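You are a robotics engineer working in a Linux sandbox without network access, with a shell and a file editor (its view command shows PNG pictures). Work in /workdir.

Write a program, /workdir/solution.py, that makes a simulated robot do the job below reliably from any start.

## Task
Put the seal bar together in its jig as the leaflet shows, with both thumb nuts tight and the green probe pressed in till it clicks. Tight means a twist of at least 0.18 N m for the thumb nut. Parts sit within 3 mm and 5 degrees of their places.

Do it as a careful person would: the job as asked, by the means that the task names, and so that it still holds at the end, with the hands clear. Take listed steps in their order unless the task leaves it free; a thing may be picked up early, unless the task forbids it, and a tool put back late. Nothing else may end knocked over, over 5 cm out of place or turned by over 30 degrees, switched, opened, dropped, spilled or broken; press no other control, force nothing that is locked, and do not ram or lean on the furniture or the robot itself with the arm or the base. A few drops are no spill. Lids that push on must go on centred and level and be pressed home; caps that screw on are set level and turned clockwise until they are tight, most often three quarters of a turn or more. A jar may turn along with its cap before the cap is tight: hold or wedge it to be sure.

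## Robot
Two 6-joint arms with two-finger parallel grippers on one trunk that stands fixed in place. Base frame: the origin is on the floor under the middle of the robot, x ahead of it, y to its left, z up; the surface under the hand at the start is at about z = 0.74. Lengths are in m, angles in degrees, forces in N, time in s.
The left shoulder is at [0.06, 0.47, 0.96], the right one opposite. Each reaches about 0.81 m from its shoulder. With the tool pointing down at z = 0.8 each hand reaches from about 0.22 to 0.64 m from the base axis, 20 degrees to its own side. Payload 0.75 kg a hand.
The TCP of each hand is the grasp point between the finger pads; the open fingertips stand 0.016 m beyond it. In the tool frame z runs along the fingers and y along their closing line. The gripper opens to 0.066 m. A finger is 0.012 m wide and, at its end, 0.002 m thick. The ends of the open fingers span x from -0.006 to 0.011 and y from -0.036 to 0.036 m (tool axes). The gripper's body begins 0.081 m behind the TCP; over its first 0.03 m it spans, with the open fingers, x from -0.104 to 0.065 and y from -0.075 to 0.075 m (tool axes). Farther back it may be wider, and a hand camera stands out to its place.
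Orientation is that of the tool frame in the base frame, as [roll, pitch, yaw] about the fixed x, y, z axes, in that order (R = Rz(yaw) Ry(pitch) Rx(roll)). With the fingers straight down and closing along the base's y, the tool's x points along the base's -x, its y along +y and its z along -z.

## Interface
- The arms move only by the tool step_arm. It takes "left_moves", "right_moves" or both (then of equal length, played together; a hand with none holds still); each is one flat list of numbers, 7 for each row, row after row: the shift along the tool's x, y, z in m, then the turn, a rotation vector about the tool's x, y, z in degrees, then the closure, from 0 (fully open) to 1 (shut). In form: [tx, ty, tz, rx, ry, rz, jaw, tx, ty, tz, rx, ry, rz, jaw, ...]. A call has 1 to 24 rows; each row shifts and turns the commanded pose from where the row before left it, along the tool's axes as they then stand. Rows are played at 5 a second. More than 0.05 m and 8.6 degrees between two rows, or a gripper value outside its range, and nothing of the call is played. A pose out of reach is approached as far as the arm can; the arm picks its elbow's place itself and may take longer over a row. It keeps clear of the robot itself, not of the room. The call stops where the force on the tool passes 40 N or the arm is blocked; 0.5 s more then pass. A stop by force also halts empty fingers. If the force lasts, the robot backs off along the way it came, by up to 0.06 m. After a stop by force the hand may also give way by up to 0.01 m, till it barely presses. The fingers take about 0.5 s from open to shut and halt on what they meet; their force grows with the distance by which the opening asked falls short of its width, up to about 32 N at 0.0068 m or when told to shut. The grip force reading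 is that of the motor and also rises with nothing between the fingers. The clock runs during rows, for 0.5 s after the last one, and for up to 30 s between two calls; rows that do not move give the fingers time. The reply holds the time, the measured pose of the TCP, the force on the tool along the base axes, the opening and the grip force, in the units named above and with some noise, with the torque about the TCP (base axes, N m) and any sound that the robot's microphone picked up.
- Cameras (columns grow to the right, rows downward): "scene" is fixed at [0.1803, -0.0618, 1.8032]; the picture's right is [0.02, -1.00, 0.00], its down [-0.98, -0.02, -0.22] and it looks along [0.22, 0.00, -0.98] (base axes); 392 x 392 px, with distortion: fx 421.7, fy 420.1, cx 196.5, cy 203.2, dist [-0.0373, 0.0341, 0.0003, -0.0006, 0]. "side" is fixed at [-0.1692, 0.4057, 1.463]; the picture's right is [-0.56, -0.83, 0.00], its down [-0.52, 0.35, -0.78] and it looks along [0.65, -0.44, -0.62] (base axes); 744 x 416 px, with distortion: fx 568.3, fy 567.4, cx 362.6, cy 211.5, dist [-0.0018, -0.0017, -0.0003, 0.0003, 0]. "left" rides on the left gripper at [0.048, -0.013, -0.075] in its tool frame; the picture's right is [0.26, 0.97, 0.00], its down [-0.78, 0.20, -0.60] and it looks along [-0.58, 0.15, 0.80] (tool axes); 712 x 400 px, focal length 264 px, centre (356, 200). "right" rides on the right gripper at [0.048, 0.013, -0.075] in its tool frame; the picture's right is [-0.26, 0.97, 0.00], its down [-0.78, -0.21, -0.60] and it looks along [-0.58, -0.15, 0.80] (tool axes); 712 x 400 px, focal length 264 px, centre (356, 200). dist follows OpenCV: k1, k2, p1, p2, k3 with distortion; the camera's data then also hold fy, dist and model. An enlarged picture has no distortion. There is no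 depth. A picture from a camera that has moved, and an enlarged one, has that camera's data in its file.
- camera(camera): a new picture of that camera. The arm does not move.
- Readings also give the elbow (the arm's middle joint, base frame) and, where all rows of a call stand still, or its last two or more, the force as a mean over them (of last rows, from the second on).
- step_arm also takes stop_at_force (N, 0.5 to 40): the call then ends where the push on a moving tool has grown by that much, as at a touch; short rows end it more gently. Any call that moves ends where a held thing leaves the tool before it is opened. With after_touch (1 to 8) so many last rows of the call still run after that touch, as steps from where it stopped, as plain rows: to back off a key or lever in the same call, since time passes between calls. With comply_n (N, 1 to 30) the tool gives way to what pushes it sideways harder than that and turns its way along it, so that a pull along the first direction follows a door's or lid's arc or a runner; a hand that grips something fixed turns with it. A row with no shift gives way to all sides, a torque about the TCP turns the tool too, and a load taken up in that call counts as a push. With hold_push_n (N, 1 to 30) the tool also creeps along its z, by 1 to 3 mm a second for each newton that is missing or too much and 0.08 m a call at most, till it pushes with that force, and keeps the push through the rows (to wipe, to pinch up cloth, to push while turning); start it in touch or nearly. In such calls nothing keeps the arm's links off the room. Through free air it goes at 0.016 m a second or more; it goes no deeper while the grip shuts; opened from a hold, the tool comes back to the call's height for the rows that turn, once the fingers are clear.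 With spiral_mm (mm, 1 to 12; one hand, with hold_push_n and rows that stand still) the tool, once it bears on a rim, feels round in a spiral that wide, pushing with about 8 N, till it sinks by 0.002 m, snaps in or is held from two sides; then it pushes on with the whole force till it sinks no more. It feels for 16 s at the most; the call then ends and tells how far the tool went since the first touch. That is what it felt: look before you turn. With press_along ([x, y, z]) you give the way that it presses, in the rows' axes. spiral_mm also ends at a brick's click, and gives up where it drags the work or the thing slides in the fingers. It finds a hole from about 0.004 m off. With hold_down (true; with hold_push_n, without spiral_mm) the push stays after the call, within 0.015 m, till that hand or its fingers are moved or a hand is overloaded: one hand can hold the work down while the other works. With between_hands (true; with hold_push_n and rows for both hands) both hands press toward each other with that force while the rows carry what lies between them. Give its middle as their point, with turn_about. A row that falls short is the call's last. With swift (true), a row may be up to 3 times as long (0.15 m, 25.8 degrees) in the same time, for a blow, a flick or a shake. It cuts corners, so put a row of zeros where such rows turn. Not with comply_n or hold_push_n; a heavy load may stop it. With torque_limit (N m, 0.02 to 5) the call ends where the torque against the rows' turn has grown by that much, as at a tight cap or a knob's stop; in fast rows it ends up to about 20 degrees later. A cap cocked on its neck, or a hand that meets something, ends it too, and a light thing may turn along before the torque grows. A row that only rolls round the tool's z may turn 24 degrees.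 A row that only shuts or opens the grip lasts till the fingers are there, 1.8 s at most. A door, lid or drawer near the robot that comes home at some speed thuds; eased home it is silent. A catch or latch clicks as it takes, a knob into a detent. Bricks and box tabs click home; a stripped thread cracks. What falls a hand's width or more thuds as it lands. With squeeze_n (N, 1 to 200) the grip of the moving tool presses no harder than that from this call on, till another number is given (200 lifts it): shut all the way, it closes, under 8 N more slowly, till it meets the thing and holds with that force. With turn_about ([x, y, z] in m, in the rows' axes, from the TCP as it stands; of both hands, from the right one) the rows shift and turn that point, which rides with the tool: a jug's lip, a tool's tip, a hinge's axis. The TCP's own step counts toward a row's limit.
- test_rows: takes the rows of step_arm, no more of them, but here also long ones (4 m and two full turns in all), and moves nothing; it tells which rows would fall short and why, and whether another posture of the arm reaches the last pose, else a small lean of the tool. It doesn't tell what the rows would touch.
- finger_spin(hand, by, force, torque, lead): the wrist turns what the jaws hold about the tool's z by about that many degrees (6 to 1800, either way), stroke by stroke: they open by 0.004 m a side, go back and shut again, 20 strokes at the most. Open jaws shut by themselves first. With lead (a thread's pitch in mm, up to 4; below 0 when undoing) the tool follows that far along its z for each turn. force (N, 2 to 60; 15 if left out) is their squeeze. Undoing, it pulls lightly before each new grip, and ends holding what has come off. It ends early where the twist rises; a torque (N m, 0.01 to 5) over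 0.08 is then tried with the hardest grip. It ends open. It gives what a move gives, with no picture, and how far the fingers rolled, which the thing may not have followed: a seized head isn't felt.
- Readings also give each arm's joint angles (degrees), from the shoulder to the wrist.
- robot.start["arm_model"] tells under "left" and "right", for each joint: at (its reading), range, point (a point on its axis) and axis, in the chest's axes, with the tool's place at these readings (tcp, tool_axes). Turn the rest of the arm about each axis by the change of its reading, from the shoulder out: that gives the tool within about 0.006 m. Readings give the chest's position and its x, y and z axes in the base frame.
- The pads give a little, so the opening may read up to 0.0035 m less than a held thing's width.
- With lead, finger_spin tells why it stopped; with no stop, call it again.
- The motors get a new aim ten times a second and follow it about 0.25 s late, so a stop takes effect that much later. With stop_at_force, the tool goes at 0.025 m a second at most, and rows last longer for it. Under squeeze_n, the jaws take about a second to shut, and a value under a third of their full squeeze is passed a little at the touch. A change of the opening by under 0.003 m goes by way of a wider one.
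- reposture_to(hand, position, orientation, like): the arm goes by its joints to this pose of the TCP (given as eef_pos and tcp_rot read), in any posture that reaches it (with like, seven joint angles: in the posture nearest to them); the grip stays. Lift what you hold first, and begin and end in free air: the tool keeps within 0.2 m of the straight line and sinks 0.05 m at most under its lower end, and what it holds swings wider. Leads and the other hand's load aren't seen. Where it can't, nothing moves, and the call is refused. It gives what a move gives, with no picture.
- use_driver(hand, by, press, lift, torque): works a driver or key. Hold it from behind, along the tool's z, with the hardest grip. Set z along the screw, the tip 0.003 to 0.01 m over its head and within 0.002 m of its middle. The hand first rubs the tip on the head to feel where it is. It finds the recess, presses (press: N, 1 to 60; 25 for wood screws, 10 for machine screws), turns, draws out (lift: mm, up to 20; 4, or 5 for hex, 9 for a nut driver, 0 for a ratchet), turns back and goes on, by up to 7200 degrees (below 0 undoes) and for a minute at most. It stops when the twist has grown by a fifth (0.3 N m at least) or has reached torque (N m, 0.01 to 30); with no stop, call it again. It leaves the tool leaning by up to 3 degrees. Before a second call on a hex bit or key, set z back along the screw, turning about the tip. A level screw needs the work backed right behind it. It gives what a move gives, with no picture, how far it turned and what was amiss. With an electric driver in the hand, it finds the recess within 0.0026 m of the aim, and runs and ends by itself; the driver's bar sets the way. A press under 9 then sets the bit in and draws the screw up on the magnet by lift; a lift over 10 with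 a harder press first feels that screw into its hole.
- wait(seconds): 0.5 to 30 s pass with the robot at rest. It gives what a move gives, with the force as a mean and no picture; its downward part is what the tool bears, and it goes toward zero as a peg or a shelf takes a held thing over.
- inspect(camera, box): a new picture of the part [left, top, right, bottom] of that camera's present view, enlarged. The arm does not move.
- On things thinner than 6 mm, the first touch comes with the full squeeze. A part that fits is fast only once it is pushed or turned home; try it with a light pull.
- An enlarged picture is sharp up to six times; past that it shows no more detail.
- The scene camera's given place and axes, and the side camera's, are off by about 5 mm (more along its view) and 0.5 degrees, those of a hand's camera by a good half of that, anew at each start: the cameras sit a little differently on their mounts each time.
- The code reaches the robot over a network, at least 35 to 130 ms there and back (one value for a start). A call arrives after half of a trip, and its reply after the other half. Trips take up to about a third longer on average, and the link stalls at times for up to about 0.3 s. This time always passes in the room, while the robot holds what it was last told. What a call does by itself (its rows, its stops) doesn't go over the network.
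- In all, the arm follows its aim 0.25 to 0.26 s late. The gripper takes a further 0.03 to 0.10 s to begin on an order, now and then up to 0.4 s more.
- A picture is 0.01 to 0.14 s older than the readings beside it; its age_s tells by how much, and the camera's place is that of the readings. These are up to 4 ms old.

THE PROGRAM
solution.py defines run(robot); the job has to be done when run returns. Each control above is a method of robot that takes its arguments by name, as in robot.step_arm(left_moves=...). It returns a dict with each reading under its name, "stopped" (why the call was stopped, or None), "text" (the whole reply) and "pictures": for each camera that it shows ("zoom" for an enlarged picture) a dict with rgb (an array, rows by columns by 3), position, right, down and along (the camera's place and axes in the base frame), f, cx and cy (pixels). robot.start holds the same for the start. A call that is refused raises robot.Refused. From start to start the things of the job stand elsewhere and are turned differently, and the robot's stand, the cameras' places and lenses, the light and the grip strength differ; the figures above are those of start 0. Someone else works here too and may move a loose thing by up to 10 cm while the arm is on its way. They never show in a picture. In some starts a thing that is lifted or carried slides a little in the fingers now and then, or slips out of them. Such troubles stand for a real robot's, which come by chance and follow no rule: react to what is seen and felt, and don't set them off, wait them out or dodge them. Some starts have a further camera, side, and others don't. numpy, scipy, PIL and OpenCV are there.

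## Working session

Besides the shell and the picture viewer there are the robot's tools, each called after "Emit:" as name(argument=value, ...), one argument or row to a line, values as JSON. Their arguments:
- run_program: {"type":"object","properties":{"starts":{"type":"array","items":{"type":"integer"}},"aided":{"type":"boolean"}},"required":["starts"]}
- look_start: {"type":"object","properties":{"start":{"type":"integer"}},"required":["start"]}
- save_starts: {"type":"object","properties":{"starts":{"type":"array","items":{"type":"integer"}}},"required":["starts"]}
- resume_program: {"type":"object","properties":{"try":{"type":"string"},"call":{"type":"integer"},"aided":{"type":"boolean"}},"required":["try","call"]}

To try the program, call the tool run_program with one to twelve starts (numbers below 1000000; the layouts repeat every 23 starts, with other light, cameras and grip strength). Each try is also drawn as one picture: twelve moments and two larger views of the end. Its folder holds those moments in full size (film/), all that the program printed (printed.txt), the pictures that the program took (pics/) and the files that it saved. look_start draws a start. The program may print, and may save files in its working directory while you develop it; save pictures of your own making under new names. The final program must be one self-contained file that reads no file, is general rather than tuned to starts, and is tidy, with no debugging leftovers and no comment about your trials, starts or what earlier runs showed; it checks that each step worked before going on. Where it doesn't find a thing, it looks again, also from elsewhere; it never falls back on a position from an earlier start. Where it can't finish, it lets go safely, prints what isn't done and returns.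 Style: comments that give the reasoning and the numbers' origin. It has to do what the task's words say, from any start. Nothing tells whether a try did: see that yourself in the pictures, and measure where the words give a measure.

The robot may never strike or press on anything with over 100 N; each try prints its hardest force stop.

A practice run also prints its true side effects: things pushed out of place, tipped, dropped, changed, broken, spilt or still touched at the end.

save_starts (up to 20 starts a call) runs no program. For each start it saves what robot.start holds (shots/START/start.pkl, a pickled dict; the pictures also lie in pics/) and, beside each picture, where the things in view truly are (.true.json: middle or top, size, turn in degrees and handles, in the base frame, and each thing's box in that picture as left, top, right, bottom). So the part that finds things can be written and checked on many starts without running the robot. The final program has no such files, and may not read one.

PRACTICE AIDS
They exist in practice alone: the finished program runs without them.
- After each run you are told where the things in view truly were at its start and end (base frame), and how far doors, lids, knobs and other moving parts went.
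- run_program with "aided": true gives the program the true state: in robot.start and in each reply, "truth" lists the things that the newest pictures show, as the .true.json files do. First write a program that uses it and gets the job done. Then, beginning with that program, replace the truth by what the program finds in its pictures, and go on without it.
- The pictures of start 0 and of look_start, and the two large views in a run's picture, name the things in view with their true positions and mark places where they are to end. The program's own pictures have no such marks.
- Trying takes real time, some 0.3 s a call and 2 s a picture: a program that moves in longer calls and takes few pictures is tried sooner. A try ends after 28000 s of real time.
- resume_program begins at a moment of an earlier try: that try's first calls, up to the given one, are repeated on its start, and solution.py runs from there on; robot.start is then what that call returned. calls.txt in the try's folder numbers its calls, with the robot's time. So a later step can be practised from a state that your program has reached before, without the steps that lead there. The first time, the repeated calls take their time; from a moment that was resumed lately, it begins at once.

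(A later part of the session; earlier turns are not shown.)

Emit:
run_program(
  starts=[0,3,6,10,11,19],
  aided=true,
)

```text
start 0: the program ran to its end; ended at 557 s after 417 calls; force stops 0; side effects: none; picture: runs/022_start0/film.png
truly, at the start (base frame, m): cartridge heater middle [0.519, 0.24, 0.76], turned -90.0 degrees; cartridge heater middle [0.573, 0.24, 0.76], turned -90.0 degrees; heater clamp middle [0.365, 0.161, 0.748], turned 90.0 degrees; insulating plate middle [0.452, -0.414, 0.752], turned 1.0 degrees; thumb nut middle [0.601, -0.049, 0.749], turned 179.0 degrees; thumb nut middle [0.355, -0.15, 0.749], turned 122.0 degrees; temperature probe middle [0.501, -0.273, 0.749], turned 144.0 degrees; seal bar middle [0.525, -0.05, 0.778], turned -90.0 degrees
truly, at the end (base frame, m): cartridge heater middle [0.54, -0.051, 0.768], turned -90.0 degrees; cartridge heater middle [0.508, -0.051, 0.768], turned -90.0 degrees; heater clamp middle [0.524, -0.035, 0.776], turned 90.0 degrees; insulating plate middle [0.452, -0.414, 0.752], turned 1.0 degrees; thumb nut middle [0.4, 0.001, 0.749], turned -134.0 degrees; thumb nut middle [0.355, -0.15, 0.749], turned 122.0 degrees; temperature probe middle [0.501, -0.273, 0.749], turned 144.0 degrees
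While fitting a plate: no hand can take it
While fitting a plate: no hand can take it
While fitting a plate: no hand can take it
While fitting a plate: no hand can take it
While fitting a plate: no hand can take it
While fitting a plate: no hand can take it
Not done: fitting a plate, fitting a nut, tightening a nut, fitting a nut, tightening a nut, fitting a probe, pressing the probe in

start 3: the program ran to its end; ended at 1791 s after 1037 calls; force stops 0; side effects: none; picture: runs/022_start3/film.png
truly, at the start (base frame, m): cartridge heater middle [0.469, 0.24, 0.76], turned -90.0 degrees; cartridge heater middle [0.523, 0.24, 0.76], turned -90.0 degrees; heater clamp middle [0.296, 0.067, 0.748], turned -101.0 degrees; insulating plate middle [0.356, -0.207, 0.745], turned 172.0 degrees; thumb nut middle [0.571, -0.134, 0.749], turned 71.0 degrees; thumb nut middle [0.436, -0.355, 0.749], turned -40.0 degrees; temperature probe middle [0.528, -0.074, 0.749], turned 180.0 degrees; seal bar middle [0.475, -0.05, 0.778], turned -90.0 degrees; leaflet middle [0.739, -0.058, 0.873], turned -80.0 degrees
truly, at the end (base frame, m): cartridge heater middle [0.491, -0.051, 0.768], turned -90.0 degrees; cartridge heater middle [0.459, -0.051, 0.768], turned -90.0 degrees; heater clamp middle [0.475, -0.035, 0.776], turned -90.0 degrees; insulating plate middle [0.475, -0.036, 0.789], turned 89.0 degrees; thumb nut middle [0.475, -0.088, 0.803], turned 141.0 degrees; thumb nut middle [0.475, 0.016, 0.803], turned 147.0 degrees; temperature probe middle [0.475, -0.036, 0.794], turned 69.0 degrees
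The seal bar is put together.

start 6: the program ran to its end; ended at 1884 s after 1080 calls; force stops 0; side effects: none; picture: runs/022_start6/film.png
truly, at the start (base frame, m): cartridge heater middle [0.419, 0.34, 0.76], turned -90.0 degrees; cartridge heater middle [0.473, 0.34, 0.76], turned -90.0 degrees; heater clamp middle [0.26, 0.112, 0.748], turned 94.0 degrees; insulating plate middle [0.315, -0.107, 0.751], turned 74.0 degrees; thumb nut middle [0.53, 0.119, 0.749], turned 64.0 degrees; thumb nut middle [0.443, -0.162, 0.749], turned -35.0 degrees; temperature probe middle [0.395, -0.261, 0.749], turned 117.0 degrees; seal bar middle [0.425, 0.05, 0.778], turned -90.0 degrees
truly, at the end (base frame, m): cartridge heater middle [0.441, 0.05, 0.768], turned -90.0 degrees; cartridge heater middle [0.409, 0.05, 0.768], turned -90.0 degrees; heater clamp middle [0.426, 0.064, 0.776], turned -90.0 degrees; insulating plate middle [0.425, 0.064, 0.789], turned 90.0 degrees; thumb nut middle [0.425, 0.116, 0.803], turned 167.0 degrees; thumb nut middle [0.425, 0.012, 0.803], turned 91.0 degrees; temperature probe middle [0.425, 0.064, 0.794], turned 115.0 degrees
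The right hand's camera is taken to sit as given.
The seal bar is put together.

start 10: the program ran to its end; ended at 1748 s after 943 calls; force stops 0; side effects: none; picture: runs/022_start10/film.png
truly, at the start (base frame, m): cartridge heater middle [0.519, 0.34, 0.76], turned -90.0 degrees; cartridge heater middle [0.573, 0.34, 0.76], turned -90.0 degrees; heater clamp middle [0.443, 0.356, 0.748], turned -84.0 degrees; insulating plate middle [0.417, -0.087, 0.75], turned -75.0 degrees; thumb nut middle [0.369, 0.22, 0.749], turned 88.0 degrees; thumb nut middle [0.604, -0.104, 0.749], turned -118.0 degrees; temperature probe middle [0.682, -0.208, 0.749], turned -32.0 degrees; small rusk box middle [0.392, -0.956, 0.817], turned -93.0 degrees; small rusk box middle [0.474, -0.956, 0.817], turned -89.0 degrees; small rusk box middle [0.556, -0.958, 0.817], turned -87.0 degrees; seal bar middle [0.525, 0.05, 0.778], turned -90.0 degrees; small rusk box middle [0.39, -1.042, 0.817], turned -88.0 degrees; small rusk box middle [0.638, -0.956, 0.817], turned -93.0 degrees; small rusk box middle [0.475, -1.039, 0.817], turned -90.0 degrees
truly, at the end (base frame, m): cartridge heater middle [0.541, 0.048, 0.768], turned -90.0 degrees; cartridge heater middle [0.509, 0.048, 0.768], turned -90.0 degrees; heater clamp middle [0.525, 0.064, 0.776], turned -90.0 degrees; insulating plate middle [0.525, 0.063, 0.789], turned -90.0 degrees; thumb nut middle [0.525, 0.115, 0.803], turned -149.0 degrees; thumb nut middle [0.525, 0.011, 0.803], turned 111.0 degrees; temperature probe middle [0.682, -0.208, 0.749], turned -32.0 degrees
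The right hand's camera is taken to sit as given.
While fitting a probe: no hand can take it
While fitting a probe: no hand can take it
While fitting a probe: no hand can take it
While fitting a probe: no hand can take it
While fitting a probe: no hand can take it
While fitting a probe: no hand can take it
Not done: fitting a probe, pressing the probe in

start 11: the program ran to its end; ended at 1677 s after 932 calls; force stops 0; side effects: none; picture: runs/022_start11/film.png
truly, at the start (base frame, m): cartridge heater middle [0.519, 0.29, 0.76], turned -90.0 degrees; cartridge heater middle [0.573, 0.29, 0.76], turned -90.0 degrees; heater clamp middle [0.385, 0.335, 0.748], turned -100.0 degrees; insulating plate middle [0.368, -0.104, 0.745], turned 88.0 degrees; thumb nut middle [0.59, 0.082, 0.749], turned 152.0 degrees; thumb nut middle [0.449, -0.104, 0.749], turned 125.0 degrees; temperature probe middle [0.58, -0.146, 0.749], turned -43.0 degrees; seal bar middle [0.525, 0.0, 0.778], turned -90.0 degrees
truly, at the end (base frame, m): cartridge heater middle [0.509, -0.002, 0.768], turned -90.0 degrees; cartridge heater middle [0.541, -0.001, 0.768], turned -90.0 degrees; heater clamp middle [0.525, 0.013, 0.776], turned 90.0 degrees; insulating plate middle [0.525, 0.013, 0.789], turned 90.0 degrees; thumb nut middle [0.525, 0.065, 0.803], turned -161.0 degrees; thumb nut middle [0.597, -0.405, 0.754], turned 122.0 degrees; temperature probe middle [0.58, -0.146, 0.749], turned -43.0 degrees
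While tightening a nut: the fingers missed the nut
While tightening a nut: the fingers missed the nut
While tightening a nut: the fingers missed the nut
While tightening a nut: the fingers missed the nut
While tightening a nut: the fingers missed the nut
While tightening a nut: the fingers missed the nut
Not done: tightening a nut, fitting a probe, pressing the probe in

start 19: the program ran to its end; ended at 1434 s after 1149 calls; force stops 0; side effects: ws nut1 is still touched; picture: runs/022_start19/film.png
truly, at the start (base frame, m): cartridge heater middle [0.569, 0.34, 0.76], turned -90.0 degrees; cartridge heater middle [0.623, 0.34, 0.76], turned -90.0 degrees; heater clamp middle [0.432, 0.065, 0.748], turned -50.0 degrees; insulating plate middle [0.422, -0.232, 0.755], turned 98.0 degrees; thumb nut middle [0.561, -0.167, 0.749], turned -149.0 degrees; thumb nut middle [0.342, -0.115, 0.749], turned 10.0 degrees; temperature probe middle [0.484, -0.083, 0.749], turned 30.0 degrees; seal bar middle [0.575, 0.05, 0.778], turned -90.0 degrees; leaflet middle [0.797, -0.038, 0.873], turned -92.0 degrees
truly, at the end (base frame, m): cartridge heater middle [0.591, 0.05, 0.768], turned -90.0 degrees; cartridge heater middle [0.559, 0.05, 0.768], turned -90.0 degrees; heater clamp middle [0.576, 0.064, 0.776], turned -90.0 degrees; insulating plate middle [0.575, 0.064, 0.789], turned -90.0 degrees; thumb nut middle [0.561, -0.167, 0.749], turned -149.0 degrees; thumb nut middle [0.578, 0.116, 0.828], turned 53.0 degrees; temperature probe middle [0.484, -0.083, 0.749], turned 30.0 degrees; seal bar middle [0.575, 0.05, 0.778], turned -90.0 degrees; leaflet middle [0.797, -0.038, 0.873], turned -92.0 degrees
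The right hand's camera is taken to sit as given.
While fitting a heater: it is not on its seat
While fitting a heater: it does not go on
While fitting a clamp: it is no longer where it was
While fitting a nut: it is not on its seat
While fitting a nut: it cannot be set down as it is held
While fitting a nut: there is no place to lay it down
While fitting a nut: there is no place to lay it down
While fitting a nut: there is no place to lay it down
While fitting a nut: there is no place to lay it down
Not done: fitting a nut, tightening a nut, fitting a nut, tightening a nut, fitting a probe, pressing the probe in
While taking the hands away: there is no place to lay it down
While taking the hands away: there is no place to lay it down
While taking the hands away: there is no place to lay it down
While taking the hands away: there is no place to lay it down
While taking the hands away: there is no place to lay it down
While taking the hands away: there is no place to lay it down
```

```bash
cd /workdir; grep -v "fit \|sink\|stroke \|push" runs/022_start11/dbg.txt | cut -c1-220 | sed -n '/step7/,$p' | head -70
```

```text
CHECKPOINT step7 601 clock 845.9
STROKE left 144 [[-49.0, 66.0, 31.0, 29.0, 81.0, -87.0], [-29.0, 66.0, 32.0, -35.0, 81.0, 83.0]]
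   STOP left stopped in row 5 (left hand): the torque grew by the amount asked; the commanded pose is now the measured one
   REPLY 875.2 ['stopped in row 5 (left hand): the torque grew by the amount asked; the commanded pose is now the measured one']
   twist [0.08 0.13 0.11 0.1  0.09 0.14 0.11 0.1  0.1  0.11] [ 0.11  0.06  0.01  0.01  0.01 -0.04  0.06  0.    0.05  0.03]
   STOP left stopped in row 15 (left hand): the torque grew by the amount asked; the commanded pose is now the measured one
   REPLY 1286.8 ['stopped in row 15 (left hand): the torque grew by the amount asked; the commanded pose is now the measured one']
   twist [0.12 0.09 0.14 0.12 0.1  0.11 0.04 0.09 0.1  0.1 ] [0.36 0.29 0.18 0.18 0.28 0.42]
HOME nut [ 0.1  0.8 -0.4 -0.5  0.1 -0. ] 0.7
CHECKPOINT step8 767 clock 1334.3
SURVEY [('nut', [-76.0, -119.0, 0.0]), ('probe', [42.0, -174.0, 9.0])]
MOVE nut right 36 direct [  52.   43.   91.  -36.   31. -115.] [-0.0034 -0.0006  0.0207  1.    ]
   at pick [ 0.6  0.5  2.7  0.  -0.5  0.2] 4.9
   gap 0.027 held [-7.1804  0.3709 22.4435]
   place mark [18.5707] raised 0.0
   over [ 1.   0.4 23.3 -0.1  0.8 -0. ]
   over [-1.  -0.3 17.8  0.2 -0.5 -0. ]
CHECKPOINT nut_over 815 clock 1403.0
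   before release [-0.4  1.   4.9  0.5 -1.6  0. ]
SEATED nut [-0.3  0.1 -0.1  0.6  0.1  0. ] 0.62
CHECKPOINT step9 841 clock 1430.4
STROKE right 128 [[35.0, 66.0, 34.0, 29.0, 71.0, -80.0], [55.0, 66.0, 34.0, -42.0, 71.0, 82.0]]
## While tightening a nut: the fingers missed the nut
CHECKPOINT trouble 856 clock 1482.2
STROKE right 128 [[35.0, 66.0, 34.0, 30.0, 71.0, -80.0], [55.0, 66.0, 35.0, -42.0, 70.0, 82.0]]
## While tightening a nut: the fingers missed the nut
CHECKPOINT trouble 870 clock 1518.7
STROKE right 128 [[35.0, 66.0, 34.0, 30.0, 71.0, -80.0], [55.0, 66.0, 35.0, -42.0, 70.0, 82.0]]
## While tightening a nut: the fingers missed the nut
CHECKPOINT trouble 884 clock 1554.8
STROKE right 128 [[35.0, 66.0, 34.0, 30.0, 71.0, -80.0], [55.0, 65.0, 35.0, -42.0, 70.0, 82.0]]
## While tightening a nut: the fingers missed the nut
CHECKPOINT trouble 898 clock 1590.4
STROKE right 128 [[35.0, 66.0, 35.0, 30.0, 71.0, -80.0], [55.0, 65.0, 35.0, -42.0, 70.0, 82.0]]
## While tightening a nut: the fingers missed the nut
CHECKPOINT trouble 912 clock 1626.4
STROKE right 128 [[35.0, 66.0, 35.0, 30.0, 71.0, -80.0], [55.0, 65.0, 36.0, -42.0, 70.0, 82.0]]
## While tightening a nut: the fingers missed the nut
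CHECKPOINT trouble 926 clock 1662.7
## Not done: tightening a nut, fitting a probe, pressing the probe in
```

```bash
cd /workdir && grep -v "fit \|sink\|stroke \|push\|SURVEY" runs/022_start19/dbg.txt | cut -c1-200 | head -130
```

```text
CHECKPOINT step0 0 clock 0.0
NO FINGERTIPS
## The right hand's camera is taken to sit as given.
CHECKPOINT step1 65 clock 116.3
CHECKPOINT step2 76 clock 116.3
MOVE heater left 23 direct [ -1.  49.  76. -39.  61. -70.] [0.     0.0076 0.0122 1.    ]
   at pick [-0.6  0.5  0.3  0.1  0.2 -0. ] 0.5
   gap 0.0114 held [ 0.2599 -0.6409 14.9613]
   place mark [6.6189] raised 6.093210246781999
   over [ 0.2  0.2 23.6  1.1 -0.  -0.8]
   over [ 0.4 -0.2 16.1  0.   0.   0.2]
CHECKPOINT heater_over 120 clock 185.2
   before release [ 0.5  0.   5.6 -0.1 -0.   0.1]
SEATED heater [ 0.2 -0.6 -0.3  0.2 -0.   0.4] 0.73
CHECKPOINT step3 146 clock 210.4
MOVE heater left 25 direct [ -2.  55.  62. -35.  60. -74.] [-0.0013  0.0066  0.0124  1.    ]
   at pick [ 0.8 -0.2  0.4 -0.1 -0.2  0.1] -1.3
   gap 0.0111 held [-0.3567  0.8794 14.2567]
   place mark [10.0405] raised 5.30269839123465
   over [ 0.3 -0.8 24.   0.1 -0.   0.1]
   over [ 0.1  1.1 15.   0.4 -0.   0.1]
CHECKPOINT heater_over 188 clock 279.1
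   before release [ 0.4  0.4  6.8 -0.  -0.   0.2]
SEATED heater [ 2.7  0.2  6.1  0.1 -0.  -2.6] 0.69
## While fitting a heater: it is not on its seat
CHECKPOINT trouble 218 clock 305.0
MOVE heater left 22 direct [-28.  65.  45. -44.  59. -97.] [0.     0.0096 0.0115 1.    ]
   at pick [ 0.4  0.3  1.1  0.2 -0.1 -0.2] 0.0
   gap 0.0113 held [-0.3399  0.4305 16.0199]
   place mark [12.03] raised 3.645085760708988
   over [-0.6  0.2 20.9 -0.  -0.  -0.3]
   over [-0.8  0.3 17.5  0.6  0.   0.7]
CHECKPOINT heater_over 267 clock 375.1
   CAUGHT 4.527653122541886
   CAUGHT 3.797089769016382
   CAUGHT 3.5086640112607093
   CAUGHT 3.7301245899643565
   CAUGHT 4.070074928179235
   CAUGHT 3.1076359285454602
   before release [ 1.4 -2.3  5.7  0.4 -0.  -1.3]
   before release [-0.  -1.6  7.4  0.2 -0.  -0.3]
   before release [-0.3 -1.4  9.7 -0.9  0.   0.8]
   before release [ 2.   1.4 10.8  0.6 -0.   0.9]
   place mark [10.9096] raised 4.6490574171936805
   over [ 0.6  0.2 21.3 -0.8 -0.  -0.6]
   over [-1.7  0.6 14.7  0.2  0.   0.2]
CHECKPOINT heater_over 427 clock 536.9
   CAUGHT 4.583066328740615
   CAUGHT 4.8852258648005575
   CAUGHT 5.058002892374347
   CAUGHT 4.261828817979874
   CAUGHT 4.854486204019959
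   CAUGHT 4.754135722120245
   CAUGHT 3.356461552605383
   place mark [9.5016] raised 5.608432718056666
   over [ 0.2  0.1 18.8  4.2  0.  -0.8]
   over [-1.5 -0.2 16.5 -0.6 -0.  -0.8]
   over [-0.2  0.2 16.   0.1  0.  -0.2]
CHECKPOINT heater_over 536 clock 654.9
   CAUGHT 5.101389120454769
   CAUGHT 4.83046263930631
   CAUGHT 5.1945152047007115
   CAUGHT 4.81263624853101
   CAUGHT 5.334786374874723
   CAUGHT 5.299335842350428
   CAUGHT 5.117436641664863
## While fitting a heater: it does not go on
CHECKPOINT trouble 625 clock 753.7
   place mark [15.5423] raised 0.0
MOVE heater left 27 direct [-17.  42.  96. -57.  44. -66.] [0.     0.0086 0.0119 1.    ]
   at pick [ 1.2 -1.2  1.3 -0.3 -0.   0.4] -1.4
   gap 0.0113 held [-1.8469  1.233  14.9982]
   place mark [11.1273] raised 3.9806804109540073
   over [ 0.7 -0.  19.7  2.5  0.  -1.1]
   over [ 0.1 -0.6 16.  -0.5 -0.  -0. ]
CHECKPOINT heater_over 686 clock 838.7
   before release [-0.9  0.2  5.9 -0.1 -0.   0.4]
SEATED heater [-0.2  0.4  0.1 -0.1  0.  -0.1] 0.52
CHECKPOINT step4 711 clock 862.8
## While fitting a clamp: it is no longer where it was
CHECKPOINT trouble 729 clock 896.4
MOVE clamp left 37 [0.49 0.29 0.74] [-40.  46.  78.  -2.  56.  10.] [-0.    -0.     0.018  1.   ]
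   at pick [-0.9  0.5 -0.6  0.3  0.3 -0.2] 0.7
   gap 0.0538 held [-1.0607  0.3908 17.4316]
   place mark [18.6793] raised 0.0
MOVE clamp left 31 direct [ -4.  41. 102. -60.  50. -51.] [-0.      0.0063  0.0175  1.    ]
   at pick [-0.2 -0.3  0.7 -0.1  0.2  0. ] -0.7
   gap 0.0541 held [-7.1702 -0.2168 17.7095]
   place mark [14.17] raised 0.0
   over [-1.  -1.1 49.3  0.3  0.1  0.1]
   over [-0.2 -0.8 46.6 -0.2  0.1 -0.2]
CHECKPOINT clamp_over 813 clock 1012.9
   CAUGHT 27.5303269003907
   before release [ 0.3 -0.2  2.6  0.  -0.3 -0. ]
SEATED clamp [ 0.7 -0.  -0.2 -0.1 -0.5 -0.3] 0.8
CHECKPOINT step5 861 clock 1061.6
MOVE plate right 35 [0.43 0.05 0.74] [ 46.  47.  82. -27.  74. -43.] [-0.      0.0067  0.0177  1.    ]
   at pick [-0.8 -0.1 -0.9 -0.1  0.3 -0.1] -1.1
   gap 0.0535 held [-3.226  -0.9619 17.8658]
   place mark [17.9921] raised 0.0
MOVE plate left 31 direct [-36.  45.  93. -68.  35. -71.] [-0.      0.0084  0.017   1.    ]
   at pick [ 0.6 -1.7  2.  -0.4 -0.2 -0.3] -0.8
   gap 0.0537 held [-7.2066  0.6022 18.8014]
   place mark [15.2626] raised 0.0
   over [-1.6  0.2 32.7  0.4  0.8  0. ]
   over [-0.2  1.1 27.6  0.1  0.  -0.3]
CHECKPOINT plate_over 940 clock 1179.7
   before release [ 0.4 -0.3 -0.2 -0.1 -1.2  0.1]
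SEATED plate [ 0.6 -0.2 -0.7 -0.2 -0.8  0.2] 0.66
CHECKPOINT step6 963 clock 1202.5
MOVE nut left 35 direct [-64.  56.  63.   3.  30.  -8.] [-0.0023  0.0039  0.0202  1.    ]
   at pick [ 0.7  0.2 -0.7 -0.1  0.1  0.2] -1.8
   gap 0.0265 held [ 6.6708 -0.6506 18.7976]
   place mark [18.6117] raised 0.0
   over [-2.2  1.7 22.7  0.4  0.6  0. ]
   over [-1.8  0.  17.4  0.3 -0.1  0. ]
CHECKPOINT nut_over 1003 clock 1264.9
   before release [-0.6  1.   5.9 -0.4  1.   0. ]
SEATED nut [ 1.   2.5 -1.   0.1  0.2 -0. ] 0.85
## While fitting a nut: it is not on its seat
CHECKPOINT trouble 1036 clock 1291.3
MOVE nut left 37 direct [-35.  53.  53.   4.  56. -19.] [-0.      0.0028  0.0207  1.    ]
   at pick [ 0.9 -1.1  2.4  0.   0.3  0.1] 0.1
   gap 0.026 held [ 6.2442  0.7443 22.3481]
   place mark [18.6869] raised 0.0
   over [-4.   0.4 24.1  0.9  1.2 -0. ]
   over [-1.7  0.5 17.2  0.1  0.9 -0. ]
CHECKPOINT nut_over 1075 clock 1350.0
   CAUGHT 9.575936559849563
   CAUGHT 9.559052630942366
```

```bash
cd /workdir; ls; wc -l src/*
```

```text
bak
build.sh
dbg.txt
dev.py
dims.py
ed.py
g1.py
g10.py
g2.py
g3.py
g4.py
g5.py
g6.py
g7.py
g8.py
g9.py
h1.py
h2.py
h3.py
h4.py
h5.py
h6.py
h7.py
h8.py
h9.py
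k1.py
k2.py
k3.py
lib.py
mont.py
pics
res.sh
runs
shots
show.py
solution.py
src
start0
t1.py
t2.py
t3.py
t4.py
v
   116 src/a_geo.py
   318 src/b_vision.py
   131 src/c_shapes.py
   286 src/d_arm.py
    71 src/dbg.py
   102 src/e_bench.py
   110 src/f_eyes.py
   163 src/g_plan.py
   553 src/h_job.py
    66 src/k0.py
     4 src/r0.py
     1 src/state.py
    38 src/x0.py
    18 src/x1.py
    15 src/x2.py
    28 src/x3.py
    35 src/x4.py
    12 src/x5.py
    12 src/x6.py
    46 src/x7.py
    38 src/x8.py
  2163 total
```

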